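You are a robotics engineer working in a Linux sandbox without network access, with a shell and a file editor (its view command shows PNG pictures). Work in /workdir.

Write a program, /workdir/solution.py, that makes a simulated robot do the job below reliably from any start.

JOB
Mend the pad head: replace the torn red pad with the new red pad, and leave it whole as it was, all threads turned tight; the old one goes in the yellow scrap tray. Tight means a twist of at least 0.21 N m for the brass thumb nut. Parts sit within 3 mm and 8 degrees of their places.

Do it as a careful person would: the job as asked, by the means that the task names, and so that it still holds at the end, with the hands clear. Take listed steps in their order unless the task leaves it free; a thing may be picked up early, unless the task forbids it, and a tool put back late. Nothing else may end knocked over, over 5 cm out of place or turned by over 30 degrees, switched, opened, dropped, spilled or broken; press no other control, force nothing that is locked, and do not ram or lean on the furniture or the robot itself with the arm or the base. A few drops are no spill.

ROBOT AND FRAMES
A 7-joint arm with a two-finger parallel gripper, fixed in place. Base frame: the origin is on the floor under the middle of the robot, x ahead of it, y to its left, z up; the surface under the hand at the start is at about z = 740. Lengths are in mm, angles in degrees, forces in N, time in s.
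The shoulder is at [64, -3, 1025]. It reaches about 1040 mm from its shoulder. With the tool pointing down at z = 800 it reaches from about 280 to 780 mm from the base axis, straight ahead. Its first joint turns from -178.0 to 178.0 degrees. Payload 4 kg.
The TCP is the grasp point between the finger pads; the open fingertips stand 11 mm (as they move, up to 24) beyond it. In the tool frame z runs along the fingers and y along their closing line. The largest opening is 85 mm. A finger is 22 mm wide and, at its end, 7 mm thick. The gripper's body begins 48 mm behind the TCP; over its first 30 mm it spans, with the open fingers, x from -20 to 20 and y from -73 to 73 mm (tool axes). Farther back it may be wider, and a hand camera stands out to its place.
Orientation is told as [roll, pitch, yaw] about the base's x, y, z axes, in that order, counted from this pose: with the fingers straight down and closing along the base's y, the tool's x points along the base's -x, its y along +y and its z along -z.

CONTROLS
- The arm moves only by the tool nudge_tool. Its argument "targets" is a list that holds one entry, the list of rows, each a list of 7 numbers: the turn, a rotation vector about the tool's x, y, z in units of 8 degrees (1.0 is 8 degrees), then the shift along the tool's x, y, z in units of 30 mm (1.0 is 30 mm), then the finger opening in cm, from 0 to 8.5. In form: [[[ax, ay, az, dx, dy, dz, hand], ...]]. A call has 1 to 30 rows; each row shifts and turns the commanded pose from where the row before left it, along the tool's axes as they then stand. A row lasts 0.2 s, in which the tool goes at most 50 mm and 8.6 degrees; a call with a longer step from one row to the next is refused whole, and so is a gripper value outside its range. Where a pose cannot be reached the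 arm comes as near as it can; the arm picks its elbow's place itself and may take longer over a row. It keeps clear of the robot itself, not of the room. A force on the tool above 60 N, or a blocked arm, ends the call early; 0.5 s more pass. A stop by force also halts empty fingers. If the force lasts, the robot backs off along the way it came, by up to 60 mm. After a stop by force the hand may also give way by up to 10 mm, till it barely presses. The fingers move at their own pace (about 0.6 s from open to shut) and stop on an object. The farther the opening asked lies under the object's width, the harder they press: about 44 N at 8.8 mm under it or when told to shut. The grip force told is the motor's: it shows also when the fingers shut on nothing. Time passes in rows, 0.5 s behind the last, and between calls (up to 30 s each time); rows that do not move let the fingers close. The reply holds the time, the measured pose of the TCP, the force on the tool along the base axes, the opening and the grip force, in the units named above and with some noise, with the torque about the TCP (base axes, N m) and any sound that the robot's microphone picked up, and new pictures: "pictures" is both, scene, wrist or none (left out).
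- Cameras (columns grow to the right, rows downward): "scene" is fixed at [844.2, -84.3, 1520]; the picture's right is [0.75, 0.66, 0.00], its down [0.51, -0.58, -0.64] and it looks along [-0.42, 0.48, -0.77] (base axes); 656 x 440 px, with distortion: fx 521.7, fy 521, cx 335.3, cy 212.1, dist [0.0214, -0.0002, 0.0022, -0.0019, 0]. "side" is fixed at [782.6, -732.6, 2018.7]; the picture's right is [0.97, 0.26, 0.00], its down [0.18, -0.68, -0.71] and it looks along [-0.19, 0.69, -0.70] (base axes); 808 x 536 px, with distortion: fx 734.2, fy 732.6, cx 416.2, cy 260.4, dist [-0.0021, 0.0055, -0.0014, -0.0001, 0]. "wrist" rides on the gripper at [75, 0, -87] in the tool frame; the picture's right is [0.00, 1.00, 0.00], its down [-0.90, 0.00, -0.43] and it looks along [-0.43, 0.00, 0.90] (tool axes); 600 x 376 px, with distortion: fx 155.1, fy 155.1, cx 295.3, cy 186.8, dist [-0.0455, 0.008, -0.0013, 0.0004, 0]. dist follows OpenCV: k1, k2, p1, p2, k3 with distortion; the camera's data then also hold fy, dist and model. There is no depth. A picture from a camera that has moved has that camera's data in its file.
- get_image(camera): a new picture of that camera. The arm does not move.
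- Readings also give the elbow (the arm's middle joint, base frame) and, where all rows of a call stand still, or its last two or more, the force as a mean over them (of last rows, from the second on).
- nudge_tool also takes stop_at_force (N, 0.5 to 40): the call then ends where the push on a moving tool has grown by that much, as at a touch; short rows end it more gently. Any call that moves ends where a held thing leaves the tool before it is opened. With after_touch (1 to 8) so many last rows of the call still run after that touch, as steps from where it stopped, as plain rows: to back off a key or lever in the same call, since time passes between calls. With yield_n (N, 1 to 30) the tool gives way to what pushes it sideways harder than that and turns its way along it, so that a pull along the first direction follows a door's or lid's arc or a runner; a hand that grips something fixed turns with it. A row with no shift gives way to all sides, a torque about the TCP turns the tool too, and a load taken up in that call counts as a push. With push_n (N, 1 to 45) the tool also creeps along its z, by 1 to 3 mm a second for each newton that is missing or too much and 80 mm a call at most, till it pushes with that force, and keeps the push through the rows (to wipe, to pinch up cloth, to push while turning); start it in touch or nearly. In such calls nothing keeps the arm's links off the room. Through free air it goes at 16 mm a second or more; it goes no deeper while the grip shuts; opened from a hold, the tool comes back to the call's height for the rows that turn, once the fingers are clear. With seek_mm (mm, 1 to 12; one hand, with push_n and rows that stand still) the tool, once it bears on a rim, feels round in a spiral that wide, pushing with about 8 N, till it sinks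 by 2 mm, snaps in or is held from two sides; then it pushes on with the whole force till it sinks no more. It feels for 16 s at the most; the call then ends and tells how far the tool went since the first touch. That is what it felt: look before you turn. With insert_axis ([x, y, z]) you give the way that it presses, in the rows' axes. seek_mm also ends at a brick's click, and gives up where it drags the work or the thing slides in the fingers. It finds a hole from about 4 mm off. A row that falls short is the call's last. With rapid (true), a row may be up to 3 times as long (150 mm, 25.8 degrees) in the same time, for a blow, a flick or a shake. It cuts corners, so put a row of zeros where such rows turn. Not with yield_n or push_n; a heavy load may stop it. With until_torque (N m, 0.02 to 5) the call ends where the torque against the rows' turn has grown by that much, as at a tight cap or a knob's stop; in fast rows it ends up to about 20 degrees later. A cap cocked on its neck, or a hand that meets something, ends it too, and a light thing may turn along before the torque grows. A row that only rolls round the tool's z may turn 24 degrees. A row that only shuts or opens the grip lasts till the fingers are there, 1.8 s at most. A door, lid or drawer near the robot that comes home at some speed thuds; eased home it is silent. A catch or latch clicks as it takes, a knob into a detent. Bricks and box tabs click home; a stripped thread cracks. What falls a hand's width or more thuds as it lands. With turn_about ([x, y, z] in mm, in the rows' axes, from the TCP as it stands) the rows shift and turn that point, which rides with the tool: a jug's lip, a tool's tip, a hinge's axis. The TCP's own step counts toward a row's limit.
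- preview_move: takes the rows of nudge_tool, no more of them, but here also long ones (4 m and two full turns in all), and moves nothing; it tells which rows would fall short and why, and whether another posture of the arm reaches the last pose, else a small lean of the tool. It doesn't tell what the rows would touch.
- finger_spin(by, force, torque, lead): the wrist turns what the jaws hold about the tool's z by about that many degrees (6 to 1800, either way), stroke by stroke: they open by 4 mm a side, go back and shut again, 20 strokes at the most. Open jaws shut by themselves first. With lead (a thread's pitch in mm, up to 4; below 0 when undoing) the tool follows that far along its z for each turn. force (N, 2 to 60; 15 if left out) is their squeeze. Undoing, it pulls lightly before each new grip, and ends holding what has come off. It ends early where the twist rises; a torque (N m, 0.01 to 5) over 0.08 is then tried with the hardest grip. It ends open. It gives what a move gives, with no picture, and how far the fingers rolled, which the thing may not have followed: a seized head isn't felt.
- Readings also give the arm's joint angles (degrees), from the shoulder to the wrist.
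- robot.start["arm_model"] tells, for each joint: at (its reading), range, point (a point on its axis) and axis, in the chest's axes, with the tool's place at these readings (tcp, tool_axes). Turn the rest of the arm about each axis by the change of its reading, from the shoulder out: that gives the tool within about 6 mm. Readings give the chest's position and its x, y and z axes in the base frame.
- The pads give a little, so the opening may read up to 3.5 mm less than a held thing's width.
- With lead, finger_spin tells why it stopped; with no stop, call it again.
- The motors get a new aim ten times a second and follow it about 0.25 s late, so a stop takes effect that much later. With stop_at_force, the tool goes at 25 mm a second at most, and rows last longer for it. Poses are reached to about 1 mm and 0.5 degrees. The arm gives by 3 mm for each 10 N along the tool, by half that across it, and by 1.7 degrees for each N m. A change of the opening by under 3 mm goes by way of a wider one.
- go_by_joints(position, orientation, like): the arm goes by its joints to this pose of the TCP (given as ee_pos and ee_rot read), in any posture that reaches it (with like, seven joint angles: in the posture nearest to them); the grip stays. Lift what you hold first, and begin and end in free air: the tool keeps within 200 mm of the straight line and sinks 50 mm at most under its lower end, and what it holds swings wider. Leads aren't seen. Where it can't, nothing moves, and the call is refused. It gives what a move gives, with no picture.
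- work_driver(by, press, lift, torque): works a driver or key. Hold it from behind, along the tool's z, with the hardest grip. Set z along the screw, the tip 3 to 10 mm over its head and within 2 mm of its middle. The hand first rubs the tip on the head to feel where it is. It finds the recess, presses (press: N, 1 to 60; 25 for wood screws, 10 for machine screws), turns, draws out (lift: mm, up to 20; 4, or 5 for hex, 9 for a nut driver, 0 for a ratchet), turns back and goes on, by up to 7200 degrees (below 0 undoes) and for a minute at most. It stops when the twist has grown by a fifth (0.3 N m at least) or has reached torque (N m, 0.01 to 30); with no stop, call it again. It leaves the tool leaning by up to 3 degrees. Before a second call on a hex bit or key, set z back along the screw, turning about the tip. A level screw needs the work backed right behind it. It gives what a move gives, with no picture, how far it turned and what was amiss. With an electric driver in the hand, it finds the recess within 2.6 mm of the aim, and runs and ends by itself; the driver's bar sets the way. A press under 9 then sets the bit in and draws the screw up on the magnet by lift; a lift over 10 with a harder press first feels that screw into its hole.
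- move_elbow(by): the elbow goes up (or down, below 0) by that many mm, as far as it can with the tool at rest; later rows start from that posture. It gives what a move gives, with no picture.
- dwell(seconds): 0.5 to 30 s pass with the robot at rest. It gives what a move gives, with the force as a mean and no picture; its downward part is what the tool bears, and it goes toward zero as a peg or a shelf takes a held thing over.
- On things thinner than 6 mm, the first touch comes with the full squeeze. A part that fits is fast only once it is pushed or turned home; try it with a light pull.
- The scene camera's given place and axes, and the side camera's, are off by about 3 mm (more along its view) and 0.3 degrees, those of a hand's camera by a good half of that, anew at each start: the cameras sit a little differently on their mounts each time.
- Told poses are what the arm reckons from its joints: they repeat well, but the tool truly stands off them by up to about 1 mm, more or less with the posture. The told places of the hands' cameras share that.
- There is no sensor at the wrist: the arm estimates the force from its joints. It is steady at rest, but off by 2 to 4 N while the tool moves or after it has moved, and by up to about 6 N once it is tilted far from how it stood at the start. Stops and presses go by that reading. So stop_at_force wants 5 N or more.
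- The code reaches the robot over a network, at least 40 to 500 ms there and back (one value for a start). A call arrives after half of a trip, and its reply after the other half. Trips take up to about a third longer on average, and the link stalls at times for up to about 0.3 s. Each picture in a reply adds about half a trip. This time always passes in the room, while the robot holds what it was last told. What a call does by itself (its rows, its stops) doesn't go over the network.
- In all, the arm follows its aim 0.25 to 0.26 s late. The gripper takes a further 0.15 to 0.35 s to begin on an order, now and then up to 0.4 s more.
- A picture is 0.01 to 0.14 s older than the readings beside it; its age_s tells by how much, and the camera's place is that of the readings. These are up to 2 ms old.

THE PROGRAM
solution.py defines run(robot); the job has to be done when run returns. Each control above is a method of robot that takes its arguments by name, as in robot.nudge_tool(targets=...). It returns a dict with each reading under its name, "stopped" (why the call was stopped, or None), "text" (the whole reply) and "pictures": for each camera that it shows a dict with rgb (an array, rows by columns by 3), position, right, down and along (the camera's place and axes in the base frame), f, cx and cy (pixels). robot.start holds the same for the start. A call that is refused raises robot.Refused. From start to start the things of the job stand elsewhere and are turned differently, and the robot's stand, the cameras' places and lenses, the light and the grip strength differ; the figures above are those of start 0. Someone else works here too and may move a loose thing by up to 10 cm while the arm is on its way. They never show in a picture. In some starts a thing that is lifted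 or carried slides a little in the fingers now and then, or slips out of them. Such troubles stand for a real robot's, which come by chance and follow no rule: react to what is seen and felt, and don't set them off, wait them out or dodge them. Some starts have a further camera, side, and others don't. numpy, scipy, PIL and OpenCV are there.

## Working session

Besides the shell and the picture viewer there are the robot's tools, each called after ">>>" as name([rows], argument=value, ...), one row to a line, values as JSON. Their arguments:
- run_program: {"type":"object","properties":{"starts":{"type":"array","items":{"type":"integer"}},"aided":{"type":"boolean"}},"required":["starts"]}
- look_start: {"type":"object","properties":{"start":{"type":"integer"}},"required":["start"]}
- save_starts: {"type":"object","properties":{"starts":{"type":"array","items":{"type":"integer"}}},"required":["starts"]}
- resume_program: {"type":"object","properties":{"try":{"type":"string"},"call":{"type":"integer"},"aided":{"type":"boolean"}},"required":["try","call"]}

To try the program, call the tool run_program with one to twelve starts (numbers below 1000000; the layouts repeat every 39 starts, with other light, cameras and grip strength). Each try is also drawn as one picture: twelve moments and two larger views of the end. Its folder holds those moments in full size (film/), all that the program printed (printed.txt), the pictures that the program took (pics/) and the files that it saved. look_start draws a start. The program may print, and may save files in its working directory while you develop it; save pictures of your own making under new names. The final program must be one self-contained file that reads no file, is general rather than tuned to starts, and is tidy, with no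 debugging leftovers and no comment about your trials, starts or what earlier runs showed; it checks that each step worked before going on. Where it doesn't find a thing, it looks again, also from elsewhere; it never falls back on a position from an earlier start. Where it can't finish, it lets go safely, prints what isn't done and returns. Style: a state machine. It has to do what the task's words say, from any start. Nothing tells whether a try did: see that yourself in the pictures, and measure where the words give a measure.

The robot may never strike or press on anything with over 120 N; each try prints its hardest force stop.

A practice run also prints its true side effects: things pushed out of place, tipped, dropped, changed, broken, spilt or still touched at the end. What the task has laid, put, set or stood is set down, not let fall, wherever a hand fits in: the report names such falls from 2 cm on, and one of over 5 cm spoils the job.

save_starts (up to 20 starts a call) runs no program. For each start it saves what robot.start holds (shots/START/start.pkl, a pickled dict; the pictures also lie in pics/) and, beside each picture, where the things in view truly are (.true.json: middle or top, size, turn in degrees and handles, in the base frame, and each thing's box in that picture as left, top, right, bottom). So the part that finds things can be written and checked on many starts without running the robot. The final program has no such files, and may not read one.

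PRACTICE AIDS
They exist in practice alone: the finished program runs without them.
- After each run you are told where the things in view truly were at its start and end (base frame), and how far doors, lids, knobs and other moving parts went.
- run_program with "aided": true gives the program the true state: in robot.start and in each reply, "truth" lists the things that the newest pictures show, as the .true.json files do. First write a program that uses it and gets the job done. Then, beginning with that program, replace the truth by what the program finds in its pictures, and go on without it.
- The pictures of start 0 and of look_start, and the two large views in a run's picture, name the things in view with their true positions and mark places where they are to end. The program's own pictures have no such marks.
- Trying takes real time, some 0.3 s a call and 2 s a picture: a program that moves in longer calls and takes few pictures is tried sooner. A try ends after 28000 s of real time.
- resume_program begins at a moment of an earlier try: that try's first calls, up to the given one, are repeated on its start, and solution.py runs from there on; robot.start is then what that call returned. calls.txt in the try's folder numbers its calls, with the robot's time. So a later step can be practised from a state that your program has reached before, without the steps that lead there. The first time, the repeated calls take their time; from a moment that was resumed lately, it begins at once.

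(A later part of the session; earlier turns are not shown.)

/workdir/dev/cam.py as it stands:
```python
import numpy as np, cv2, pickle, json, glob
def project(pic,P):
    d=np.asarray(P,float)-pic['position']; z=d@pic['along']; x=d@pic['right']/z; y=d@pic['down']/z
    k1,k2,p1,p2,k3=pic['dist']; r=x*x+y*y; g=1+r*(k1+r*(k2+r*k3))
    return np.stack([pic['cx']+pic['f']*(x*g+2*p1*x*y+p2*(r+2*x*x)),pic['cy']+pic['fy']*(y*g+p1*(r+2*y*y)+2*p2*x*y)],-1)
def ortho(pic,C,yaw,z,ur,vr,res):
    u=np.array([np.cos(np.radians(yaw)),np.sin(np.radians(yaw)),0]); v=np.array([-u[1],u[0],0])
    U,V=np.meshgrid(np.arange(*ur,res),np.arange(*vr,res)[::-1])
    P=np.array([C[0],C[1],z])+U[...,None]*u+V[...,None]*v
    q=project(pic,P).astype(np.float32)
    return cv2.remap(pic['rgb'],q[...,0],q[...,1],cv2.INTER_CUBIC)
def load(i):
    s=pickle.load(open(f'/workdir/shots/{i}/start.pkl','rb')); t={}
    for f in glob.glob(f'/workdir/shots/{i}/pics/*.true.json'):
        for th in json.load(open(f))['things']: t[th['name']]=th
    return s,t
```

```bash
cd /workdir; sed -n '/^== PARK dust/,/^== PICK dust cover call 5/p' runs/009_start12/log.txt | cut -c1-260; grep -n "grasp\|^!!" runs/009_start12/log.txt | head -20;  grep "T " runs/009_start12/log.txt | head -14
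```

```text
== PARK dust cover call 37 t 80.5 cpu 10
  #38 nudge1 {'pictures': 'wrist'} t81.5 p[469.2, 395.7, 829.5] r[0.2, -0.2, -45.2] F[-1.55, 1.25, -0.99] Tz-0.01 w56.0 g22.6 j3 15.3 j7 100.3 
    fit COVER n1 sup 0.91 step [-0.42  0.23 -0.06 -0.42  0.03 -0.01] -> [469.48 396.1  798.04 -45.08   0.03  -0.42]
    SLID dust cover [-0.42  0.23 -0.06 -0.42  0.03 -0.01]
  #39 nudge22  t84.7 p[487.0, 391.6, 909.5] r[0.2, -0.1, -45.3] F[0.8, 0.3, 0.6] Tz0.06 w51.2 g0.0 j3 15.9 j7 100.1 stopped in row 8: the held thing left the tool; the commanded pose is now the measured one
      T dust cover [476.0, 400.0, 799.0] yaw -46.0 tilt 4 z [780.0, 818.0]
!! PARK: the dust cover slipped out of the fingers
== RECOVER dust cover call 39 t 84.7 cpu 10
  #40 nudge2  t86.2 p[484.9, 392.9, 910.1] r[0.2, 0.0, -45.1] F[0.31, 0.64, -0.66] Tz0.06 w71.1 g0.2 j3 15.9 j7 100.1 
  #41 nudge7 {'stop_at_force': 16} t88.4 p[485.2, 392.7, 940.7] r[0.2, 0.0, -45.1] F[-0.6, 1.3, 0.8] Tz-0.12 w71.1 g0.2 j3 15.7 j7 99.4 
== LOCATE dust cover call 41 t 88.4 cpu 10
  #42 nudge9  t91.4 p[566.3, 312.6, 914.9] r[0.2, 0.0, -45.1] F[0.2, 1.3, 0.8] Tz-0.09 w85.1 g0.1 j3 15.7 j7 110.7 
  #43 nudge1 {'pictures': 'wrist'} t92.4 p[566.4, 312.6, 915.4] r[0.2, 0.0, -45.1] F[-0.01, 1.23, 0.75] Tz-0.11 w85.1 g0.0 j3 15.7 j7 110.7 
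  #44 nudge8  t95.0 p[462.6, 289.6, 921.1] r[0.2, 0.0, -45.1] F[-0.5, 1.0, 0.5] Tz-0.09 w85.1 g0.1 j3 15.8 j7 107.4 
  #45 nudge1 {'pictures': 'wrist'} t96.0 p[462.6, 289.7, 921.3] r[0.2, 0.0, -45.1] F[-0.37, 0.8, 0.4] Tz-0.04 w85.1 g0.0 j3 15.9 j7 107.4 
  #46 nudge8  t98.6 p[485.4, 393.6, 915.1] r[0.2, 0.0, -45.1] F[-1.3, 0.8, 2.0] Tz-0.02 w85.1 g0.2 j3 14.8 j7 99.5 
  #47 nudge1 {'pictures': 'wrist'} t99.6 p[485.4, 393.4, 915.4] r[0.2, 0.0, -45.1] F[-1.07, 1.04, 2.32] Tz-0.04 w85.1 g0.0 j3 14.8 j7 99.5 
    fit COVER n3 sup 0.16 step [ 0.95  0.99 -2.15  1.3  -5.38 -4.12] -> [488.6  392.06 875.88 -49.33  -5.23   1.07]
    quality COVER -0.33 [488.6  392.06 875.88 -49.33  -5.23   1.07]
    fit COVER n3 sup 0.33 step [ 4.45  9.69 -1.23 18.96 -2.14  4.69] -> [480.93 394.21 739.67 132.07  -2.87  18.86]
    quality COVER 0.37 [480.93 394.21 739.67 132.07  -2.87  18.86]
    fit COVER n3 sup 0.62 step [ 7.89  6.32 10.04 -2.13 -7.19  5.62] -> [464.02 382.76 773.9  134.35   0.6   35.33]
    quality COVER 0.57 [464.02 382.76 773.9  134.35   0.6   35.33]
== PICK dust cover call 47 t 99.6 cpu 12
!! PICK: the hand finds no room to take the dust cover
== RECOVER dust cover call 47 t 99.6 cpu 12
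  #48 nudge2  t102.0 p[485.4, 393.4, 915.3] r[0.2, 0.0, -45.1] F[-0.54, 0.25, 2.2] Tz-0.03 w85.1 g0.1 j3 14.8 j7 99.5 
  #49 nudge7 {'stop_at_force': 16} t104.2 p[484.8, 393.4, 945.6] r[0.2, 0.0, -45.1] F[-0.4, 1.5, 0.4] Tz0.0 w85.1 g0.0 j3 16.4 j7 99.6 
== LOCATE dust cover call 49 t 104.2 cpu 12
  #50 nudge10  t107.0 p[544.2, 302.3, 863.2] r[0.2, 0.0, -45.1] F[-0.9, 0.0, -0.1] Tz0.15 w85.1 g0.0 j3 15.1 j7 111.6 
  #51 nudge1 {'pictures': 'wrist'} t108.0 p[544.2, 302.4, 863.4] r[0.2, 0.0, -45.1] F[-0.88, -0.31, 0.19] Tz0.15 w85.1 g0.2 j3 15.1 j7 111.6 
  #52 nudge8  t110.5 p[455.5, 292.0, 863.3] r[0.2, 0.0, -45.1] F[0.54, 1.07, 0.81] Tz0.04 w85.1 g0.1 j3 15.5 j7 108.4 
  #53 nudge1 {'pictures': 'wrist'} t111.5 p[455.5, 292.0, 863.2] r[0.2, 0.0, -45.1] F[0.71, 1.19, 0.77] Tz0.04 w85.1 g0.1 j3 15.5 j7 108.4 
  #54 nudge8  t114.1 p[462.1, 383.8, 863.0] r[0.2, 0.0, -45.1] F[-0.6, 0.58, 0.26] Tz0.04 w85.1 g0.0 j3 15.7 j7 100.6 
  #55 nudge1 {'pictures': 'wrist'} t115.0 p[462.2, 383.7, 863.1] r[0.2, 0.0, -45.1] F[-0.27, 0.3, 0.0] Tz0.03 w85.1 g0.1 j3 15.7 j7 100.6 
    fit COVER n3 sup 0.73 step [-1.7   2.8   4.42  7.24  0.92  0.84] -> [466.28 387.37 775.86 -45.41   0.62 -28.09]
    quality COVER 0.55 [466.28 387.37 775.86 -45.41   0.62 -28.09]
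    fit COVER n3 sup 0.20 step [ 3.18 -3.19  2.53 -8.95  8.22  0.09] -> [509.39 390.22 743.43 133.6    8.19  -9.  ]
    quality COVER 0.45 [509.39 390.22 743.43 133.6    8.19  -9.  ]
    fit COVER n3 sup 0.63 step [ 2.37 -3.29  6.2  -0.2   5.83  3.22] -> [477.87 396.01 780.12 -45.29  -3.51  -6.46]
    quality COVER 0.63 [477.87 396.01 780.12 -45.29  -3.51  -6.46]
== PICK dust cover call 55 t 115.0 cpu 13
== PARK dust cover call 119 t 236.5 cpu 24
  #120 nudge1 {'pictures': 'wrist'} t237.4 p[477.2, 398.2, 831.5] r[-3.5, 0.7, -47.8] F[1.37, 1.01, -0.57] Tz-0.12 w56.8 g22.6 j3 15.5 j7 98.2 
    fit COVER n1 sup 0.94 step [ 0.61  0.5   0.32 -0.83  0.34  1.56] -> [476.4  397.21 799.62 -45.91   0.97  -4.09]
    SLID dust cover [ 0.61  0.5   0.32 -0.83  0.34  1.56]
  #121 nudge21  t243.3 p[665.4, 366.0, 820.4] r[0.4, -0.3, -47.2] F[0.1, 0.1, -0.9] Tz-0.01 w56.8 g22.5 j3 15.1 j7 105.7 
      T dust cover [665.0, 367.0, 803.0] yaw -45.0 tilt 0 z [787.0, 820.0]
  #122 nudge1 {'pictures': 'wrist'} t244.3 p[665.4, 365.8, 820.0] r[0.3, -0.3, -47.2] F[0.16, 0.28, -0.29] Tz0.03 w56.8 g21.8 j3 15.1 j7 105.7 
      T dust cover [665.0, 367.0, 803.0] yaw -45.0 tilt 0 z [787.0, 819.0]
    fit COVER n1 sup 0.94 step [-0.2  -0.11  0.21  0.14 -0.14 -0.03] -> [666.32 365.89 788.32 -45.32  -0.29  -0.18]
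  #123 nudge1 {'pictures': 'wrist'} t245.5 p[665.4, 365.8, 820.2] r[0.3, -0.3, -47.2] F[0.17, 0.48, -0.3] Tz-0.01 w56.8 g21.7 j3 15.1 j7 105.7 
  #124 get_image {'camera': 'scene'}
  #125 get_image {'camera': 'side'}
    quality TRAY 0.96 [606.53 205.7  740.9  117.48   0.     0.  ]
    quality PAD 0.46 [276.55 560.01 740.9   66.91   0.     0.  ]
  #126 nudge2  t248.0 p[665.1, 365.9, 793.8] r[0.3, -0.3, -47.2] F[1.7, 0.1, 0.1] Tz-0.04 w56.8 g22.2 j3 14.7 j7 105.9 
      T dust cover [664.0, 367.0, 777.0] yaw -45.0 tilt 0 z [761.0, 793.0]
  #127 nudge4 {'stop_at_force': 8.0} t249.6 p[665.0, 366.0, 776.9] r[0.3, -0.3, -47.2] F[-0.9, 1.2, 0.2] Tz0.04 w56.8 g22.0 j3 14.5 j7 106.0 
      T dust cover [664.0, 367.0, 760.0] yaw -45.0 tilt 0 z [744.0, 776.0]
  #128 nudge14 {'stop_at_force': 6} t251.7 p[665.2, 366.6, 773.2] r[0.3, -0.2, -47.2] F[-0.8, 1.0, 1.8] Tz0.0 w56.8 g22.2 j3 16.4 j7 106.5 stopped in row 7: the force on the tool changed by as much as was asked; the commanded pose now lies on the row's line, a
      T dust cover [665.0, 367.0, 756.0] yaw -45.0 tilt 0 z [740.0, 772.0]
  #129 nudge2  t253.2 p[665.2, 366.6, 773.2] r[0.3, -0.2, -47.2] F[-0.83, 1.14, 1.73] Tz0.01 w70.8 g0.1 j3 16.4 j7 106.6 
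  #130 nudge5  t255.0 p[665.1, 366.2, 812.9] r[0.3, -0.2, -47.2] F[1.5, 0.7, 1.1] Tz0.03 w70.8 g0.1 j3 16.2 j7 106.0 
== NEXT thumb nut call 130 t 255.0 cpu 25
== PICK thumb nut call 130 t 255.0 cpu 25
== UNSCREW thumb nut call 130 t 255.0 cpu 25
  #131 nudge30  t262.5 p[452.9, 447.6, 900.0] r[0.1, -0.1, 134.4] F[-0.6, -0.7, 1.0] Tz0.07 w44.8 g0.0 j3 49.5 j7 -70.8 
  #132 nudge11  t265.5 p[395.2, 470.1, 836.1] r[0.3, 0.3, 86.9] F[0.0, 0.3, 1.5] Tz0.1 w44.8 g0.1 j3 57.9 j7 -115.5 
  #133 nudge6 {'stop_at_force': 8.0} t267.4 p[394.6, 470.1, 809.5] r[0.3, 0.2, 86.9] F[1.8, 0.7, 0.1] Tz-0.01 w44.8 g0.1 j3 56.4 j7 -114.5 
  #134 nudge2  t268.6 p[394.6, 469.8, 807.7] r[0.3, 0.2, 86.9] F[0.9, 0.8, -0.4] Tz0.0 w44.8 g0.0 j3 56.3 j7 -114.5 
  #135 nudge2  t269.8 p[394.4, 469.8, 807.9] r[-0.2, 0.1, 86.9] F[0.3, 0.6, -0.2] Tz0.02 w44.8 g0.0 j3 56.5 j7 -114.4 
  #136 nudge2  t272.0 p[393.9, 470.0, 807.9] r[-0.1, 0.1, 87.0] F[-1.21, 1.6, 0.4] Tz-0.03 w29.1 g36.9 j3 56.5 j7 -114.3 
      T brass thumb nut [393.0, 470.0, 788.0] yaw -45.0 tilt 0 z [780.0, 796.0]
  #137 nudge14  t277.2 p[393.9, 470.2, 808.8] r[0.1, 0.0, 13.3] F[-4.5, -0.2, -0.3] Tz0.02 w29.1 g36.5 j3 -59.9 j7 103.7 
      T brass thumb nut [393.0, 470.0, 789.0] yaw -120.0 tilt 0 z [781.0, 797.0]
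  #138 nudge2  t278.4 p[393.9, 470.2, 808.8] r[0.1, 0.1, 13.3] F[-4.2, 0.3, -3.8] Tz0.07 w29.1 g36.7 j3 -59.9 j7 103.8 
  #139 nudge2  t279.6 p[393.9, 470.2, 808.8] r[0.1, 0.1, 13.3] F[-5.5, -1.2, 1.8] Tz0.06 w29.1 g36.6 j3 -59.9 j7 103.9 
  #140 nudge14  t285.6 p[395.1, 469.7, 809.3] r[-0.2, -0.3, 86.8] F[1.3, 0.7, 0.7] Tz0.03 w39.2 g0.1 j3 63.7 j7 -111.0 
  #141 nudge14  t291.2 p[394.2, 470.3, 810.1] r[0.1, -0.2, 13.3] F[-5.3, -0.7, 0.1] Tz-0.05 w30.0 g37.3 j3 -61.5 j7 102.9 
      T brass thumb nut [393.0, 470.0, 790.0] yaw 167.0 tilt 0 z [782.0, 798.0]
  #142 nudge2  t292.4 p[394.2, 470.3, 810.1] r[0.1, -0.2, 13.4] F[-5.1, 1.5, -5.4] Tz-0.05 w30.0 g37.7 j3 -61.5 j7 102.9 
  #143 nudge2  t293.5 p[394.2, 470.3, 810.1] r[0.1, -0.2, 13.4] F[-5.6, -1.3, -0.7] Tz-0.04 w30.0 g37.1 j3 -61.5 j7 103.0 
  #144 nudge14  t300.1 p[394.7, 470.0, 810.4] r[-0.3, 0.0, 86.8] F[0.8, 0.3, 0.8] Tz0.05 w38.9 g0.1 j3 55.4 j7 -115.0 
  #145 nudge14  t305.7 p[393.8, 470.1, 811.1] r[0.1, -0.3, 13.4] F[-4.4, -1.7, 0.0] Tz-0.03 w29.1 g36.3 j3 -64.5 j7 101.8 
      T brass thumb nut [393.0, 470.0, 791.0] yaw 90.0 tilt 0 z [783.0, 799.0]
  #146 nudge2  t306.9 p[393.8, 470.1, 811.1] r[0.1, -0.2, 13.5] F[-4.1, -0.6, -4.7] Tz-0.03 w29.1 g35.3 j3 -64.5 j7 101.9 
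  #147 nudge2  t308.0 p[393.8, 470.1, 811.1] r[0.1, -0.2, 13.5] F[-4.5, -2.7, -0.6] Tz-0.07 w29.1 g36.4 j3 -64.5 j7 101.9 
  #148 nudge14  t314.1 p[394.9, 470.5, 811.3] r[-0.3, -0.2, 86.8] F[-0.9, -0.3, 1.4] Tz0.04 w39.2 g0.1 j3 57.3 j7 -114.1 
  #149 nudge14  t319.8 p[394.3, 469.9, 812.0] r[0.0, -0.2, 13.4] F[-4.6, -0.4, -1.2] Tz0.04 w30.0 g37.2 j3 -58.4 j7 104.6 
      T brass thumb nut [393.0, 470.0, 792.0] yaw 16.0 tilt 0 z [784.0, 800.0]
  #150 nudge2  t321.0 p[394.3, 469.9, 812.0] r[0.0, -0.1, 13.4] F[-4.5, 0.3, -4.0] Tz0.02 w30.0 g37.1 j3 -58.3 j7 104.6 
  #151 nudge2  t322.1 p[394.3, 469.9, 812.0] r[0.0, -0.1, 13.4] F[-5.2, -0.9, -0.7] Tz0.04 w30.0 g37.5 j3 -58.3 j7 104.6 
  #152 nudge14  t327.8 p[395.4, 469.6, 812.7] r[-0.2, -0.2, 86.9] F[-0.4, 0.1, 0.2] Tz0.06 w38.9 g0.0 j3 68.4 j7 -109.3 
  #153 nudge14  t333.4 p[394.4, 470.2, 813.8] r[0.0, 0.1, 13.5] F[-4.7, -1.9, 0.0] Tz0.08 w29.1 g36.1 j3 -55.2 j7 106.5 
      T brass thumb nut [393.0, 470.0, 793.0] yaw -60.0 tilt 0 z [785.0, 801.0]
  #154 nudge2  t334.6 p[394.4, 470.1, 813.8] r[0.1, 0.1, 13.5] F[-4.4, -0.8, -4.5] Tz0.08 w29.1 g36.2 j3 -55.3 j7 106.5 
  #155 nudge2  t335.9 p[394.4, 470.1, 813.8] r[0.2, -0.1, 13.4] F[-4.6, -1.6, 1.0] Tz0.19 w29.1 g36.8 j3 -55.2 j7 106.3 
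  #156 nudge14  t341.3 p[395.1, 470.1, 813.9] r[0.0, -0.3, 87.1] F[0.0, 0.1, 0.2] Tz0.12 w39.2 g0.0 j3 66.9 j7 -109.7 
  #157 nudge14  t346.9 p[393.8, 470.0, 814.6] r[0.1, -0.2, 13.4] F[-4.5, -1.6, -3.0] Tz0.04 w30.0 g37.2 j3 -61.8 j7 103.1 
      T brass thumb nut [393.0, 470.0, 794.0] yaw -134.0 tilt 0 z [786.0, 802.0]
  #158 nudge2  t348.1 p[393.8, 470.0, 814.6] r[0.1, -0.2, 13.4] F[-3.7, -0.7, -5.6] Tz0.08 w30.0 g36.9 j3 -61.8 j7 103.2 
  #159 nudge2  t349.2 p[393.8, 470.0, 814.6] r[0.1, -0.1, 13.4] F[-4.3, -1.9, -2.5] Tz0.07 w30.0 g37.1 j3 -61.8 j7 103.2 
  #160 nudge14  t355.7 p[394.7, 470.1, 814.8] r[-0.3, -0.3, 87.0] F[1.0, 1.2, 0.8] Tz-0.08 w38.9 g0.1 j3 66.5 j7 -110.0 
  #161 nudge14  t361.2 p[393.9, 469.9, 815.9] r[0.1, -0.3, 13.3] F[-4.4, -0.9, -1.9] Tz0.06 w29.1 g36.2 j3 -62.1 j7 102.9 
      T brass thumb nut [393.0, 470.0, 795.0] yaw 149.0 tilt 0 z [787.0, 803.0]
  #162 nudge2  t362.4 p[393.9, 469.9, 815.9] r[0.1, -0.2, 13.3] F[-3.8, -1.0, -4.8] Tz0.06 w29.1 g36.1 j3 -62.1 j7 103.0 
  #163 nudge2  t363.6 p[393.9, 469.9, 815.9] r[0.1, -0.2, 13.4] F[-3.7, -2.0, -2.3] Tz0.08 w29.1 g35.9 j3 -62.1 j7 103.0 
  #164 nudge14  t369.9 p[395.1, 469.6, 815.9] r[-0.3, -0.2, 87.1] F[-0.6, 1.1, 1.4] Tz0.02 w39.2 g0.0 j3 66.4 j7 -110.0 
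      T brass thumb nut [393.0, 470.0, 795.0] yaw 150.0 tilt 0 z [787.0, 803.0]
  #165 nudge14  t375.4 p[394.4, 470.0, 817.8] r[0.3, 0.0, 13.4] F[-4.9, -0.7, -0.7] Tz0.01 w30.0 g37.5 j3 -62.4 j7 103.3 
      T brass thumb nut [393.0, 470.0, 797.0] yaw 76.0 tilt 0 z [789.0, 805.0]
  #166 nudge2  t376.6 p[394.5, 470.1, 819.2] r[0.4, 0.0, 13.3] F[-3.7, 0.3, -1.3] Tz-0.06 w30.0 g37.0 j3 -62.4 j7 103.3 
      T brass thumb nut [394.0, 471.0, 798.0] yaw 76.0 tilt 0 z [790.0, 806.0]
== LIFT thumb nut call 166 t 376.6 cpu 26
  #167 nudge7 {'stop_at_force': 16} t378.7 p[395.2, 470.0, 839.0] r[0.4, -0.2, 12.9] F[-0.4, -0.1, -2.2] Tz0.01 w30.0 g36.9 j3 -62.8 j7 103.8 
      T brass thumb nut [394.0, 470.0, 818.0] yaw 76.0 tilt 0 z [810.0, 826.0]
== PARK thumb nut call 167 t 378.7 cpu 26
  #168 nudge1 {'pictures': 'wrist'} t379.7 p[395.0, 470.0, 838.5] r[0.3, -0.2, 12.9] F[-0.94, -0.54, -2.33] Tz0.04 w30.0 g37.0 j3 -62.8 j7 103.8 
      T brass thumb nut [394.0, 470.0, 818.0] yaw 76.0 tilt 0 z [809.0, 826.0]
    fit NUT n1 sup 0.67 step [-0.17 -0.23 -0.29 -0.42  1.36  0.12] -> [394.95 469.9  811.31  13.02   1.16  -0.12]
  #169 nudge14  t383.6 p[257.5, 438.3, 817.3] r[0.2, 0.2, -45.0] F[0.3, 0.8, -0.6] Tz0.1 w30.0 g37.9 j3 -51.0 j7 31.2 
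      T brass thumb nut [257.0, 438.0, 796.0] yaw 18.0 tilt 0 z [788.0, 804.0]
  #170 nudge1 {'pictures': 'wrist'} t384.5 p[257.4, 438.3, 817.0] r[0.2, 0.2, -45.0] F[0.86, 0.4, -0.44] Tz0.09 w30.0 g37.6 j3 -50.9 j7 31.2 
      T brass thumb nut [256.0, 438.0, 796.0] yaw 18.0 tilt 0 z [788.0, 804.0]
    fit NUT n1 sup 1.00 step [ 0.47  0.43 -0.58 -0.42 -1.13 -0.13] -> [258.04 438.41 789.53 -45.13  -0.93  -0.22]
  #171 nudge1 {'pictures': 'wrist'} t385.7 p[257.4, 438.3, 817.0] r[0.2, 0.2, -45.0] F[0.91, 0.39, -0.5] Tz0.07 w30.0 g37.7 j3 -50.9 j7 31.2 
  #172 get_image {'camera': 'scene'}
  #173 get_image {'camera': 'side'}
    quality TRAY 0.83 [606.53 205.7  740.9  117.48   0.     0.  ]
    quality PAD 0.50 [276.55 560.01 740.9   66.91   0.     0.  ]
    quality COVER 0.54 [666.31 366.67 740.9  -45.29   0.     0.  ]
  #174 nudge2  t388.1 p[257.9, 437.5, 791.1] r[0.2, 0.2, -45.0] F[1.2, 1.2, 0.2] Tz0.01 w30.0 g37.1 j3 -48.8 j7 29.7 
      T brass thumb nut [257.0, 438.0, 770.0] yaw 18.0 tilt 0 z [762.0, 778.0]
  #175 nudge4 {'stop_at_force': 8.0} t389.6 p[257.2, 438.1, 773.8] r[0.2, 0.2, -44.9] F[-1.2, 0.5, -0.4] Tz0.13 w30.0 g37.2 j3 -47.2 j7 28.6 
      T brass thumb nut [257.0, 438.0, 753.0] yaw 18.0 tilt 0 z [745.0, 761.0]
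  #176 nudge14 {'stop_at_force': 6} t391.9 p[256.9, 438.4, 769.1] r[0.2, 0.2, -44.9] F[-1.5, 1.6, 1.3] Tz0.11 w30.0 g37.4 j3 -46.8 j7 28.3 stopped in row 7: the force on the tool changed by as much as was asked; the commanded pose now lies on the row's line, a
      T brass thumb nut [256.0, 438.0, 748.0] yaw 18.0 tilt 0 z [740.0, 756.0]
  #177 nudge2  t393.4 p[256.9, 438.4, 769.1] r[0.2, 0.2, -44.9] F[-1.21, 2.03, 0.74] Tz0.08 w44.0 g0.0 j3 -46.8 j7 28.3 
  #178 nudge4  t395.0 p[257.3, 438.0, 793.2] r[0.2, 0.2, -45.0] F[-0.2, 0.1, -0.3] Tz0.04 w44.0 g0.0 j3 -48.6 j7 30.0 
== NEXT thumb nut call 178 t 395.0 cpu 26
== PICK thumb nut call 178 t 395.0 cpu 26
== UNSCREW thumb nut call 178 t 395.0 cpu 26
  #179 nudge30  t402.0 p[514.8, 333.6, 843.5] r[-0.3, -0.3, 130.7] F[-0.9, 1.7, 0.7] Tz-0.02 w45.1 g0.0 j3 -6.2 j7 -88.8 
  #180 nudge6  t403.9 p[544.0, 321.4, 835.3] r[-0.2, -0.3, 110.2] F[-0.3, 1.1, 1.0] Tz0.09 w45.1 g0.1 j3 -0.5 j7 -103.3 
  #181 nudge6 {'stop_at_force': 8.0} t405.9 p[543.4, 321.8, 809.3] r[-0.1, 0.2, 109.7] F[0.5, 0.3, 0.0] Tz0.19 w45.1 g0.0 j3 0.1 j7 -104.1 
  #182 nudge2  t407.1 p[543.3, 321.7, 807.5] r[-0.1, 0.2, 109.7] F[0.8, -0.3, -0.9] Tz0.02 w45.1 g0.0 j3 0.1 j7 -104.0 
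< truncated lines 148-624 >
..., 0.7] Tz0.02 w29.1 g36.6 j3 -11.4 j7 74.1 
      T brass thumb nut [393.0, 470.0, 805.0] yaw 2.0 tilt 0 z [796.0, 813.0]
  #428 nudge2  t967.9 p[394.9, 469.1, 822.8] r[0.1, 0.3, -44.7] F[-0.9, 0.1, 0.1] Tz0.11 w29.1 g37.3 j3 -11.4 j7 74.0 
      T brass thumb nut [393.0, 470.0, 803.0] yaw 2.0 tilt 0 z [795.0, 811.0]
  #429 nudge2  t969.1 p[395.0, 469.2, 822.9] r[0.1, 0.3, -44.7] F[-0.7, 0.5, 0.4] Tz0.11 w29.1 g37.2 j3 -11.4 j7 74.0 
  #430 nudge7 {'stop_at_force': 5} t971.2 p[395.1, 468.6, 818.4] r[0.0, 0.0, -44.4] F[0.0, 0.8, -0.4] Tz0.27 w29.1 g37.6 j3 -11.4 j7 74.1 
      T brass thumb nut [393.0, 470.0, 799.0] yaw 2.0 tilt 0 z [791.0, 807.0]
  #431 nudge5 {'stop_at_force': 6} t973.4 p[394.6, 469.1, 815.2] r[0.0, 0.0, -44.3] F[0.4, 0.7, 1.5] Tz0.25 w29.1 g37.7 j3 -11.4 j7 74.0 stopped in row 5: the force on the tool changed by as much as was asked; the commanded pose now lies on the row's line, as 
      T brass thumb nut [393.0, 470.0, 796.0] yaw 2.0 tilt 0 z [788.0, 804.0]
      T brass thumb nut [541.0, 321.0, 788.0] yaw -9.0 tilt 0 z [780.0, 796.0]
  #432 nudge1  t974.4 p[394.6, 469.1, 815.2] r[-0.1, 0.0, -44.3] F[0.39, 0.87, 1.29] Tz0.25 w29.1 g37.0 j3 -11.4 j7 74.0 
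  #433 nudge1  t975.3 p[394.6, 469.1, 815.2] r[-0.1, 0.0, -44.3] F[0.44, 0.88, 1.25] Tz0.25 w29.1 g37.0 j3 -11.4 j7 74.1 
== SCREW thumb nut call 433 t 975.3 cpu 41
  #434 nudge2  t976.9 p[394.6, 469.1, 815.2] r[0.0, 0.0, -44.3] F[0.43, 0.77, 1.05] Tz0.21 w39.2 g0.0 j3 -11.4 j7 74.1 
  #435 nudge5  t978.9 p[395.4, 469.2, 815.3] r[0.0, 0.0, 24.7] F[-0.8, 1.1, -0.1] Tz-0.11 w39.2 g0.1 j3 -59.0 j7 116.1 
  #436 nudge5  t980.7 p[394.1, 469.4, 815.4] r[0.0, -0.1, 51.6] F[0.7, -0.3, 1.4] Tz0.15 w39.2 g0.1 j3 -62.8 j7 141.2 
  #437 nudge2  t981.9 p[395.3, 469.8, 815.2] r[-0.4, 0.3, 52.1] F[0.3, 0.8, 0.6] Tz0.07 w39.2 g0.2 j3 -62.7 j7 141.8 
  #438 nudge2  t983.0 p[395.1, 470.2, 816.5] r[0.0, -0.1, 51.6] F[-2.0, -0.5, 0.3] Tz0.02 w39.2 g0.0 j3 -62.8 j7 141.3 
  #439 nudge2  t985.1 p[394.6, 470.5, 816.5] r[0.1, -0.2, 51.6] F[-1.67, 0.9, 1.14] Tz0.08 w29.7 g37.5 j3 -62.9 j7 141.2 
  #440 nudge2  t986.2 p[394.6, 470.5, 816.5] r[0.1, -0.2, 51.6] F[-2.1, 1.0, 4.0] Tz0.06 w29.7 g36.7 j3 -62.8 j7 141.2 
  #441 nudge14  t991.4 p[393.9, 470.2, 815.2] r[0.1, -0.2, 125.4] F[-4.0, -1.3, 5.8] Tz0.19 w28.8 g18.7 j3 63.3 j7 -73.1 
      T brass thumb nut [393.0, 470.0, 795.0] yaw 80.0 tilt 0 z [787.0, 803.0]
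  #442 nudge14  t997.2 p[394.6, 470.3, 814.6] r[0.3, -0.1, 51.8] F[0.2, -0.1, 0.8] Tz0.04 w39.5 g0.1 j3 -69.6 j7 139.0 
  #443 nudge14  t1002.8 p[393.6, 470.3, 813.8] r[0.1, -0.2, 125.6] F[-3.2, -1.8, 2.1] Tz0.17 w30.0 g22.3 j3 64.9 j7 -72.1 
      T brass thumb nut [393.0, 470.0, 794.0] yaw 154.0 tilt 0 z [786.0, 802.0]
  #444 nudge14  t1008.4 p[395.0, 469.9, 813.0] r[0.3, 0.0, 51.7] F[-0.5, -0.1, -0.7] Tz0.02 w39.2 g0.0 j3 -63.2 j7 141.3 
  #445 nudge14  t1013.9 p[394.2, 470.2, 812.8] r[0.1, -0.3, 125.4] F[-2.7, -1.6, 0.6] Tz0.19 w28.8 g17.8 j3 64.8 j7 -72.1 
      T brass thumb nut [393.0, 470.0, 793.0] yaw -130.0 tilt 0 z [785.0, 801.0]
  #446 nudge14  t1019.5 p[395.0, 469.9, 812.7] r[0.4, -0.1, 51.6] F[-0.8, -0.2, 1.3] Tz0.05 w39.5 g0.0 j3 -64.7 j7 140.6 
  #447 nudge14  t1025.0 p[394.0, 470.6, 811.8] r[0.0, -0.5, 125.3] F[-2.9, -0.5, 4.4] Tz0.07 w30.0 g22.5 j3 60.3 j7 -73.9 
      T brass thumb nut [393.0, 470.0, 792.0] yaw -56.0 tilt 0 z [784.0, 800.0]
  #448 nudge14  t1030.6 p[395.2, 469.7, 811.6] r[0.1, 0.1, 51.8] F[0.0, 0.9, 1.9] Tz0.11 w39.2 g0.1 j3 -69.1 j7 139.1 
  #449 nudge14  t1036.2 p[393.9, 470.1, 811.0] r[0.1, -0.2, 125.2] F[-4.7, -2.4, 2.7] Tz0.15 w28.8 g18.4 j3 55.5 j7 -76.4 
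      T brass thumb nut [393.0, 470.0, 791.0] yaw 20.0 tilt 0 z [783.0, 799.0]
  #450 nudge14  t1041.8 p[394.6, 469.9, 810.3] r[0.1, 0.1, 51.9] F[-0.3, -0.2, 0.7] Tz-0.01 w39.5 g0.1 j3 -73.2 j7 137.5 
  #451 nudge14  t1047.5 p[394.1, 470.1, 809.1] r[0.2, -0.1, 125.4] F[-3.7, -2.3, 1.8] Tz-0.02 w30.0 g22.2 j3 63.6 j7 -72.7 
      T brass thumb nut [393.0, 470.0, 790.0] yaw 94.0 tilt 0 z [782.0, 798.0]
  #452 nudge14  t1053.1 p[395.3, 469.6, 808.6] r[0.4, 0.1, 51.5] F[-1.0, -0.8, 1.0] Tz0.15 w39.2 g0.2 j3 -70.2 j7 138.3 
  #453 nudge14  t1058.7 p[394.1, 470.2, 807.8] r[0.1, -0.3, 125.5] F[-4.6, -1.7, 1.5] Tz-0.15 w28.8 g17.7 j3 63.9 j7 -72.2 
      T brass thumb nut [393.0, 470.0, 789.0] yaw 170.0 tilt 0 z [781.0, 797.0]
  #454 nudge14  t1064.7 p[395.2, 470.2, 807.7] r[0.3, -0.2, 51.9] F[0.8, -0.2, 0.8] Tz0.04 w39.5 g0.0 j3 -68.4 j7 139.1 
== TIGHTEN thumb nut call 454 t 1064.7 cpu 42
  #455 nudge6  t1066.8 p[394.9, 470.3, 808.3] r[0.0, 0.2, -27.2] F[-0.5, 1.1, 1.9] Tz0.06 w39.5 g0.1 j3 -16.5 j7 87.9 
  #456 nudge2  t1068.0 p[394.7, 470.1, 807.8] r[-0.1, 0.3, -27.1] F[-1.4, 0.5, 2.4] Tz0.03 w39.5 g0.1 j3 -16.6 j7 88.0 
  #457 nudge2  t1069.2 p[394.9, 469.3, 808.9] r[0.0, 0.3, -27.1] F[-0.9, 0.2, 1.9] Tz0.07 w39.5 g0.1 j3 -16.7 j7 88.1 
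  #458 nudge2  t1070.3 p[394.5, 470.1, 808.8] r[-0.1, -0.4, -27.1] F[-0.5, 0.6, 1.1] Tz0.03 w39.5 g0.0 j3 -16.2 j7 87.4 
  #459 finge {'by': 720, 'force': 20, 'torque': 0.38, 'lead': 1.25} t1087.7 p[394.3, 470.2, 808.1] r[0.3, 0.0, -157.6] F[0.61, 0.56, 0.04] Tz0.09 w44.5 g0.1 j3 12.8 j7 -24.0 fingers rolled: 175.0 | strokes: 3 | stopped: the twist at the wrist rose to the torqu
      T brass thumb nut [393.0, 470.0, 788.0] yaw -23.0 tilt 0 z [780.0, 796.0]
  #460 nudge4  t1089.3 p[394.1, 470.2, 838.8] r[0.2, 0.1, -157.6] F[-0.2, -0.8, -0.3] Tz0.05 w44.5 g0.1 j3 13.1 j7 -24.5 
== CHECK thumb nut call 460 t 1089.3 cpu 42
  #461 nudge22  t1094.5 p[476.0, 388.5, 866.2] r[0.0, -0.2, -45.2] F[-0.07, 1.63, 1.27] Tz0.08 w85.1 g0.0 j3 -15.3 j7 83.0 
  #462 nudge1 {'pictures': 'wrist'} t1095.5 p[475.9, 388.5, 866.2] r[0.0, -0.2, -45.2] F[-0.27, 1.89, 1.26] Tz0.08 w85.1 g0.1 j3 -15.3 j7 82.9 
  #463 nudge8  t1098.1 p[387.6, 377.9, 866.1] r[0.0, -0.2, -45.2] F[0.51, -0.49, 0.2] Tz0.09 w85.1 g0.0 j3 -16.4 j7 75.3 
  #464 nudge1 {'pictures': 'wrist'} t1099.0 p[387.6, 378.0, 866.0] r[0.0, -0.2, -45.2] F[0.81, -0.6, 0.21] Tz0.09 w85.1 g0.0 j3 -16.4 j7 75.3 
  #465 nudge8  t1101.6 p[394.2, 469.7, 865.8] r[0.0, -0.2, -45.2] F[-0.43, -0.38, 1.09] Tz0.13 w85.1 g0.1 j3 -16.0 j7 71.3 
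  #466 nudge1 {'pictures': 'wrist'} t1102.6 p[394.2, 469.6, 865.9] r[0.0, -0.2, -45.2] F[-0.15, -0.46, 1.37] Tz0.13 w85.1 g0.1 j3 -16.0 j7 71.3 
    fit NUT n3 sup 0.93 step [ 0.15  0.4  -0.22  0.09 -0.48  0.02] -> [395.14 469.94 780.68 -45.05  -0.48   0.09]
== NEXT dust cover call 466 t 1102.6 cpu 42
== PICK dust cover call 466 t 1102.6 cpu 42
    grasp Grip(width=56, tips=12, squeeze=5.5, squares=True) [ 0.   0.  31.8  0.   0.   0. ] open 74
  #467 nudge15  t1107.0 p[666.0, 366.0, 806.9] r[-0.1, -0.1, -45.3] F[0.6, 0.0, 0.8] Tz-0.01 w74.5 g0.2 j3 -14.0 j7 100.0 
  #468 nudge1 {'pictures': 'wrist'} t1108.0 p[666.0, 366.1, 807.1] r[-0.1, 0.0, -45.3] F[0.33, 0.18, 1.33] Tz-0.02 w74.5 g0.0 j3 -14.0 j7 100.0 
    fit COVER n1 sup 0.98 step [ 0.08 -0.04  0.    0.    0.   -0.23] -> [666.33 366.58 740.9  -45.52   0.     0.  ]
  #469 nudge2  t1109.4 p[666.3, 366.0, 800.9] r[-0.1, 0.0, -45.8] F[0.3, -0.4, 1.1] Tz-0.06 w74.5 g0.0 j3 -13.9 j7 99.5 
  #470 nudge6 {'stop_at_force': 8.0} t1111.3 p[666.8, 366.3, 774.0] r[-0.1, -0.1, -45.8] F[-1.2, -0.9, 1.1] Tz-0.06 w74.5 g0.1 j3 -13.8 j7 99.3 
  #471 nudge1  t1112.3 p[666.8, 366.5, 774.5] r[-0.1, -0.1, -45.8] F[-0.91, -0.66, 0.95] Tz-0.06 w74.5 g0.1 j3 -13.8 j7 99.3 
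  #472 nudge2  t1113.5 p[665.9, 366.2, 772.4] r[-0.1, -0.1, -45.3] F[-1.1, -0.5, 1.8] Tz0.07 w74.5 g0.0 j3 -13.9 j7 99.7 
  #473 nudge2  t1115.0 p[666.2, 366.1, 773.1] r[0.0, 0.1, -45.3] F[-0.38, -0.38, 1.69] Tz0.05 w56.0 g22.1 j3 -13.9 j7 99.8 
      T dust cover [665.0, 367.0, 756.0] yaw -45.0 tilt 0 z [740.0, 773.0]
  #474 nudge1 {'pictures': 'wrist'} t1116.0 p[666.2, 366.1, 773.1] r[0.0, 0.1, -45.3] F[-0.49, -0.17, 2.29] Tz0.02 w56.0 g22.1 j3 -14.0 j7 99.8 
    fit COVER n1 sup 0.95 step [0.03 0.13 0.   0.   0.   0.1 ] -> [666.45 366.65 740.9  -45.42   0.     0.  ]
== LIFT dust cover call 474 t 1116.0 cpu 42
  #475 nudge6 {'stop_at_force': 16} t1118.1 p[666.0, 366.7, 789.2] r[0.0, 0.0, -45.3] F[-0.8, 1.0, -1.2] Tz-0.11 w56.0 g21.7 j3 -13.9 j7 99.8 
      T dust cover [665.0, 368.0, 772.0] yaw -45.0 tilt 1 z [756.0, 789.0]
== FIT dust cover call 475 t 1118.1 cpu 42
  #476 nudge22  t1123.9 p[468.2, 394.0, 857.0] r[0.3, -0.1, -44.9] F[-2.1, -0.6, 0.3] Tz0.07 w56.0 g22.6 j3 -16.2 j7 81.6 
      T dust cover [467.0, 395.0, 840.0] yaw -45.0 tilt 1 z [824.0, 857.0]
  #477 nudge1 {'pictures': 'wrist'} t1124.9 p[468.1, 394.0, 856.8] r[0.3, -0.1, -44.9] F[-1.79, -0.56, 0.82] Tz0.1 w56.0 g22.4 j3 -16.2 j7 81.6 
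      T dust cover [467.0, 395.0, 840.0] yaw -45.0 tilt 0 z [823.0, 857.0]
    fit COVER n1 sup 0.93 step [ 0.45 -0.16  0.11  0.27 -0.46 -0.  ] -> [468.74 394.16 824.71 -45.03  -0.66   0.57]
  #478 nudge2  t1126.2 p[468.8, 394.6, 853.4] r[-0.1, 0.2, -44.9] F[-0.3, 0.3, 2.0] Tz0.02 w56.0 g22.4 j3 -16.3 j7 81.8 
      T dust cover [467.0, 395.0, 837.0] yaw -45.0 tilt 0 z [820.0, 853.0]
  #479 nudge7 {'stop_at_force': 8.0} t1128.6 p[468.3, 394.4, 823.7] r[-0.2, 0.2, -44.9] F[-0.8, -1.1, 0.6] Tz0.04 w56.0 g22.2 j3 -14.7 j7 82.0 
      T dust cover [467.0, 395.0, 807.0] yaw -45.0 tilt 1 z [791.0, 824.0]
  #480 nudge2  t1129.7 p[468.4, 394.4, 822.8] r[-0.1, 0.2, -44.9] F[0.1, -1.6, 0.6] Tz0.04 w56.0 g22.0 j3 -14.7 j7 82.0 
      T dust cover [467.0, 395.0, 806.0] yaw -45.0 tilt 1 z [790.0, 823.0]
  #481 nudge2  t1130.9 p[468.7, 395.0, 821.5] r[-0.1, 0.2, -44.9] F[0.4, -1.4, 1.2] Tz0.03 w56.0 g22.5 j3 -14.7 j7 82.0 
      T dust cover [467.0, 395.0, 805.0] yaw -45.0 tilt 0 z [788.0, 821.0]
  #482 nudge2  t1132.0 p[469.0, 395.2, 820.1] r[0.3, -0.1, -44.9] F[-0.6, -0.6, 1.0] Tz-0.05 w56.0 g22.2 j3 -14.5 j7 81.6 
      T dust cover [468.0, 396.0, 803.0] yaw -45.0 tilt 1 z [787.0, 820.0]
  #483 nudge2  t1133.2 p[468.4, 395.1, 818.5] r[-0.2, 0.2, -44.9] F[-0.3, -0.1, 1.2] Tz0.02 w56.0 g22.3 j3 -14.7 j7 81.9 
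      T dust cover [467.0, 396.0, 802.0] yaw -45.0 tilt 1 z [785.0, 818.0]
  #484 nudge7 {'stop_at_force': 5} t1135.4 p[468.6, 395.6, 813.2] r[0.0, 0.1, -44.9] F[1.5, 2.3, 1.1] Tz0.11 w56.0 g22.0 j3 -14.6 j7 81.7 
      T dust cover [467.0, 396.0, 797.0] yaw -45.0 tilt 0 z [780.0, 813.0]
  #485 nudge3 {'stop_at_force': 6} t1137.1 p[468.9, 395.2, 812.7] r[0.1, 0.3, -45.0] F[0.3, 0.4, -0.4] Tz0.18 w56.0 g22.6 j3 -14.7 j7 81.8 stopped in row 3: the force on the tool changed by as much as was asked; the commanded pose now lies on the row's line, a
  #486 nudge1  t1138.1 p[468.9, 395.3, 812.7] r[0.1, 0.3, -44.9] F[-0.1, 0.12, 0.24] Tz0.26 w56.0 g22.2 j3 -14.7 j7 81.8 
  #487 nudge1  t1139.1 p[469.0, 395.4, 812.7] r[0.1, 0.3, -44.9] F[-0.15, 0.4, 0.37] Tz0.24 w56.0 g22.1 j3 -14.7 j7 81.8 
  #488 nudge2  t1140.6 p[468.1, 395.2, 812.8] r[0.1, 0.3, -44.9] F[0.07, 1.05, 0.18] Tz0.19 w70.3 g0.1 j3 -14.7 j7 81.7 
  #489 nudge5  t1142.4 p[468.0, 395.0, 852.8] r[0.1, 0.3, -44.9] F[-0.3, 0.1, 0.9] Tz0.05 w70.3 g0.0 j3 -15.6 j7 82.3 
== CHECK dust cover call 489 t 1142.4 cpu 43
  #490 nudge9  t1145.0 p[550.1, 313.9, 865.6] r[0.1, 0.3, -44.9] F[-0.37, 0.73, 1.45] Tz-0.04 w85.1 g0.1 j3 -16.4 j7 93.9 
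  #491 nudge1 {'pictures': 'wrist'} t1146.0 p[550.1, 314.0, 865.8] r[0.1, 0.3, -44.9] F[-0.41, 1.27, 0.97] Tz-0.05 w85.1 g0.2 j3 -16.4 j7 93.9 
  #492 nudge8  t1148.5 p[461.9, 303.1, 865.6] r[0.1, 0.3, -44.9] F[0.47, 0.48, 0.97] Tz0.04 w85.1 g0.0 j3 -17.6 j7 87.6 
  #493 nudge1 {'pictures': 'wrist'} t1149.5 p[462.0, 303.1, 865.5] r[0.1, 0.3, -44.9] F[0.41, 0.78, 0.46] Tz0.03 w85.1 g0.2 j3 -17.6 j7 87.6 
  #494 nudge8  t1152.1 p[468.0, 395.0, 865.3] r[0.1, 0.3, -44.9] F[0.45, -0.52, 0.43] Tz-0.05 w85.1 g0.1 j3 -15.2 j7 82.8 
  #495 nudge1 {'pictures': 'wrist'} t1153.1 p[468.0, 395.0, 865.5] r[0.1, 0.3, -44.9] F[0.26, -1.5, 0.66] Tz-0.03 w85.1 g0.1 j3 -15.2 j7 82.8 
    fit COVER n3 sup 0.47 step [-0.06  0.05 -1.03 -1.9   1.01  0.94] -> [468.91 395.51 779.87 -44.14   1.03  -1.89]
== NEXT  call 495 t 1153.1 cpu 43
== RETREAT  call 495 t 1153.1 cpu 43
  #496 nudge5 {'stop_at_force': 16} t1155.1 p[468.5, 395.0, 886.4] r[0.2, 0.3, -44.9] F[0.0, 0.7, 1.3] Tz0.04 w85.1 g0.1 j3 -15.5 j7 83.1 
  #497 nudge11  t1158.1 p[362.7, 288.2, 990.1] r[0.3, 0.1, -44.9] F[0.99, -0.21, 0.34] Tz0.07 w85.1 g0.1 j3 -19.8 j7 84.8 
55:    grasp Grip(width=56, tips=12, squeeze=5.5, squares=True) [ 0.   0.  31.8  0.   0.   0. ] open 74
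72:!! PARK: the dust cover slipped out of the fingers
90:!! PICK: the hand finds no room to take the dust cover
108:!! PICK: the hand finds no room to take the dust cover
126:!! PICK: the hand finds no room to take the dust cover
144:!! PICK: the hand finds no room to take the dust cover
162:!! PICK: the hand finds no room to take the dust cover
180:!! PICK: the hand finds no room to take the dust cover
198:!! PICK: the hand finds no room to take the dust cover
216:!! PICK: the hand finds no room to take the dust cover
234:    grasp Grip(width=56, tips=12, squeeze=5.5, squares=True) [ 0.   0.  31.8  0.   0.   0. ] open 74
425:    grasp Grip(width=56, tips=1.5, squeeze=8, squares=True) [ 0.   0.  21.3  0.   0.   0. ] open 74
442:!! PARK: the clamp plate slipped out of the fingers
462:    grasp Grip(width=56, tips=1.5, squeeze=8, squares=True) [ 0.   0.  21.3  0.   0.   0. ] open 74
506:    grasp Grip(width=33.5, tips=12.5, squeeze=5, squares=False) [ 0.    0.   35.58  0.    0.    0.  ] open 51.5
603:    grasp Grip(width=42, tips=3.7, squeeze=7, squares=True) [  0.   0.  26. -90.   0.   0.] open 60
657:    grasp Grip(width=56, tips=1.5, squeeze=8, squares=True) [ 0.   0.  21.3  0.   0.   0. ] open 74
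711:    grasp Grip(width=30, tips=3.5, squeeze=9, squares=True) [  0.    0.   26.9 -15.    0.    0. ] open 48
801:    grasp Grip(width=30, tips=3.5, squeeze=9, squares=True) [ 0.   0.  26.9 15.   0.   0. ] open 48
887:    grasp Grip(width=56, tips=12, squeeze=5.5, squares=True) [ 0.   0.  31.8  0.   0.   0. ] open 74
      T blue printing pad [433.0, 430.0, 783.0] yaw -45.0 tilt 0 z [762.0, 805.0]
      T new red pad [276.0, 560.0, 761.0] yaw -7.0 tilt 0 z [740.0, 783.0]
      T white printing pad [501.0, 362.0, 783.0] yaw -45.0 tilt 0 z [762.0, 805.0]
      T clamp plate [467.0, 396.0, 777.0] yaw -45.0 tilt 0 z [771.0, 783.0]
      T dust cover [467.0, 396.0, 796.0] yaw -45.0 tilt 0 z [780.0, 812.0]
      T brass thumb nut [392.0, 470.0, 788.0] yaw -45.0 tilt 0 z [780.0, 796.0]
      T brass thumb nut [541.0, 322.0, 788.0] yaw -45.0 tilt 0 z [780.0, 796.0]
      T torn red pad [467.0, 396.0, 783.0] yaw -45.0 tilt 0 z [762.0, 805.0]
      T yellow scrap tray [609.0, 207.0, 744.0] yaw -62.0 tilt None z None
      T pad head [467.0, 396.0, 771.0] yaw -45.0 tilt 0 z [749.0, 793.0]
      T leaflet [467.0, 624.0, 873.0] yaw -46.0 tilt 0 z [740.0, 1005.0]
      T scrap tray [609.0, 207.0, 760.0] yaw -62.0 tilt 0 z [740.0, 780.0]
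    quality LEAFLET 0.90 [400.72 563.08 740.   -47.16   0.     0.  ]
    fit LEAFLET n5 sup 0.78 step [ 4.24 -2.96  0.    0.    0.    1.  ] -> [401.43 557.95 740.   -46.15   0.     0.  ]
```

```bash
cd /workdir; ls runs/009_start12/pics | head -50 | tr '\n' ' '; cat dev/lib.py; cat dev/mont.py; python3 -c "import mujoco" ; nproc
```

```text
000_scene.json 000_scene.png 000_side.json 000_side.png 000_wrist.json 000_wrist.png 001_wrist.json 001_wrist.png 002_scene.json 002_scene.png 003_side.json 003_side.png 006_wrist.json 006_wrist.png 008_wrist.json 008_wrist.png 012_wrist.json 012_wrist.png 014_wrist.json 014_wrist.png 024_wrist.json 024_wrist.png 026_wrist.json 026_wrist.png 030_wrist.json 030_wrist.png 032_wrist.json 032_wrist.png 035_wrist.json 035_wrist.png 038_wrist.json 038_wrist.png 049_wrist.json 049_wrist.png 056_wrist.json 056_wrist.png 059_wrist.json 059_wrist.png 061_wrist.json 061_wrist.png 066_wrist.json 066_wrist.png 069_wrist.json 069_wrist.png 072_wrist.json 072_wrist.png 077_wrist.json 077_wrist.png 079_wrist.json 079_wrist.png import sys,glob,time,pickle,json
sys.path.insert(0,'/workdir/dev')
from cam import load
for _f in sorted(glob.glob('/workdir/src/[a-y]_*.py')): exec(compile(open(_f).read(),_f,'exec'))
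np.set_printoptions(precision=2,suppress=True,linewidth=200)
_G={}
def gains(s,cam='wrist'):
    if (s,cam) not in _G: _G[s,cam]=white_balance(load(s)[0]['pictures'][cam]['rgb'])
    return _G[s,cam]
def pv(run,name,cam='wrist'):
    p=pickle.load(open(f'/workdir/runs/{run}/{name}.pkl','rb')); v=View(p,gains(int(run.split('start')[1]),cam)); v.pic=p
    v.hand=np.eye(4); v.hand[:3,3]=p['tcp']; v.hand[:3,:3]=p['R'] if p['R'][2,2]>0 else p['R']@np.diag([-1,1,-1])
    v.truth={}
    for t in p['truth'] or []: v.truth.setdefault(t['name'],[]).append(t)
    if cam=='wrist' and 'finger_blocks' in globals():
        for b in hand_blocks(p['width'])[:7]: v.hide(place(v.hand,b))
    return v
def tpose(t):
    if 'top' in t: return frame(t['top'][0],t['top'][1],740,t['yaw'])
    return frame(t['centre'][0],t['centre'][1],t['foot_top_z'][0],t['yaw'])
PAL=np.array([[0,110,0],[0,0,255],[0,220,255],[255,80,0],[230,230,230],[60,90,130],[0,0,0]],np.uint8)
def draw(v,items,k=1,classes=False,edges=True):
    im=PAL[v.classes] if classes else np.clip(v.rgb[...,::-1],0,255).astype(np.uint8)
    im=cv2.resize(im,None,fx=k,fy=k,interpolation=cv2.INTER_CUBIC).copy()
    for shape,pose in items:
        if edges and shape.outlines:
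            pts,n,e,ok=match_edges(v,shape,pose,1.5)
            for q,o in zip((v.project(place(pose,pts))+.5)*k-.5,ok): cv2.circle(im,tuple(np.round(q*8).astype(int).tolist()),8,(255,0,255) if o else (255,255,0),-1,cv2.LINE_AA,3)
        else:
            for p in shape.patches:
                cv2.polylines(im,[cv2.convexHull(np.round(((v.project(place(pose,p.points))+.5)*k-.5)*8).astype(np.int32))],True,(255,0,255),1,cv2.LINE_AA,3)
    return im
def crop(im,c,r):
    c=np.round(c).astype(int); B=cv2.copyMakeBorder(im,2*r,2*r,2*r,2*r,0); c=np.clip(c,-r,np.array(im.shape[1::-1])+r); return B[c[1]+r:c[1]+3*r,c[0]+r:c[0]+3*r]
def sheet(ims,cols,out='/workdir/pics/z.jpg'):
    h=max(i.shape[0] for i in ims); w=max(i.shape[1] for i in ims)
    ims=[cv2.copyMakeBorder(i,0,h-i.shape[0],0,w-i.shape[1],0) for i in ims]
    while len(ims)%cols: ims.append(ims[0]*0)
    cv2.imwrite(out,np.vstack([np.hstack(ims[k:k+cols]) for k in range(0,len(ims),cols)]))
import sys,pickle,cv2,numpy as np
# usage: mont.py out scale cols x0 x1 y0 y1 files...
out,sc,cols=sys.argv[1],float(sys.argv[2]),int(sys.argv[3]); x0,x1,y0,y1=map(int,sys.argv[4:8])
ims=[]
for f in sys.argv[8:]:
    im=pickle.load(open(f,'rb'))['rgb'][:,:,::-1] if f.endswith('pkl') else cv2.imread(f)
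    im=cv2.resize(im[y0:y1,x0:x1],None,fx=sc,fy=sc,interpolation=cv2.INTER_CUBIC).copy()
    cv2.putText(im,f.split('/')[-1][:-4],(5,20),0,.6,(0,255,255),2); ims.append(im)
while len(ims)%cols: ims.append(ims[0]*0)
cv2.imwrite(out,np.vstack([np.hstack(ims[k:k+cols]) for k in range(0,len(ims),cols)]))
2
```

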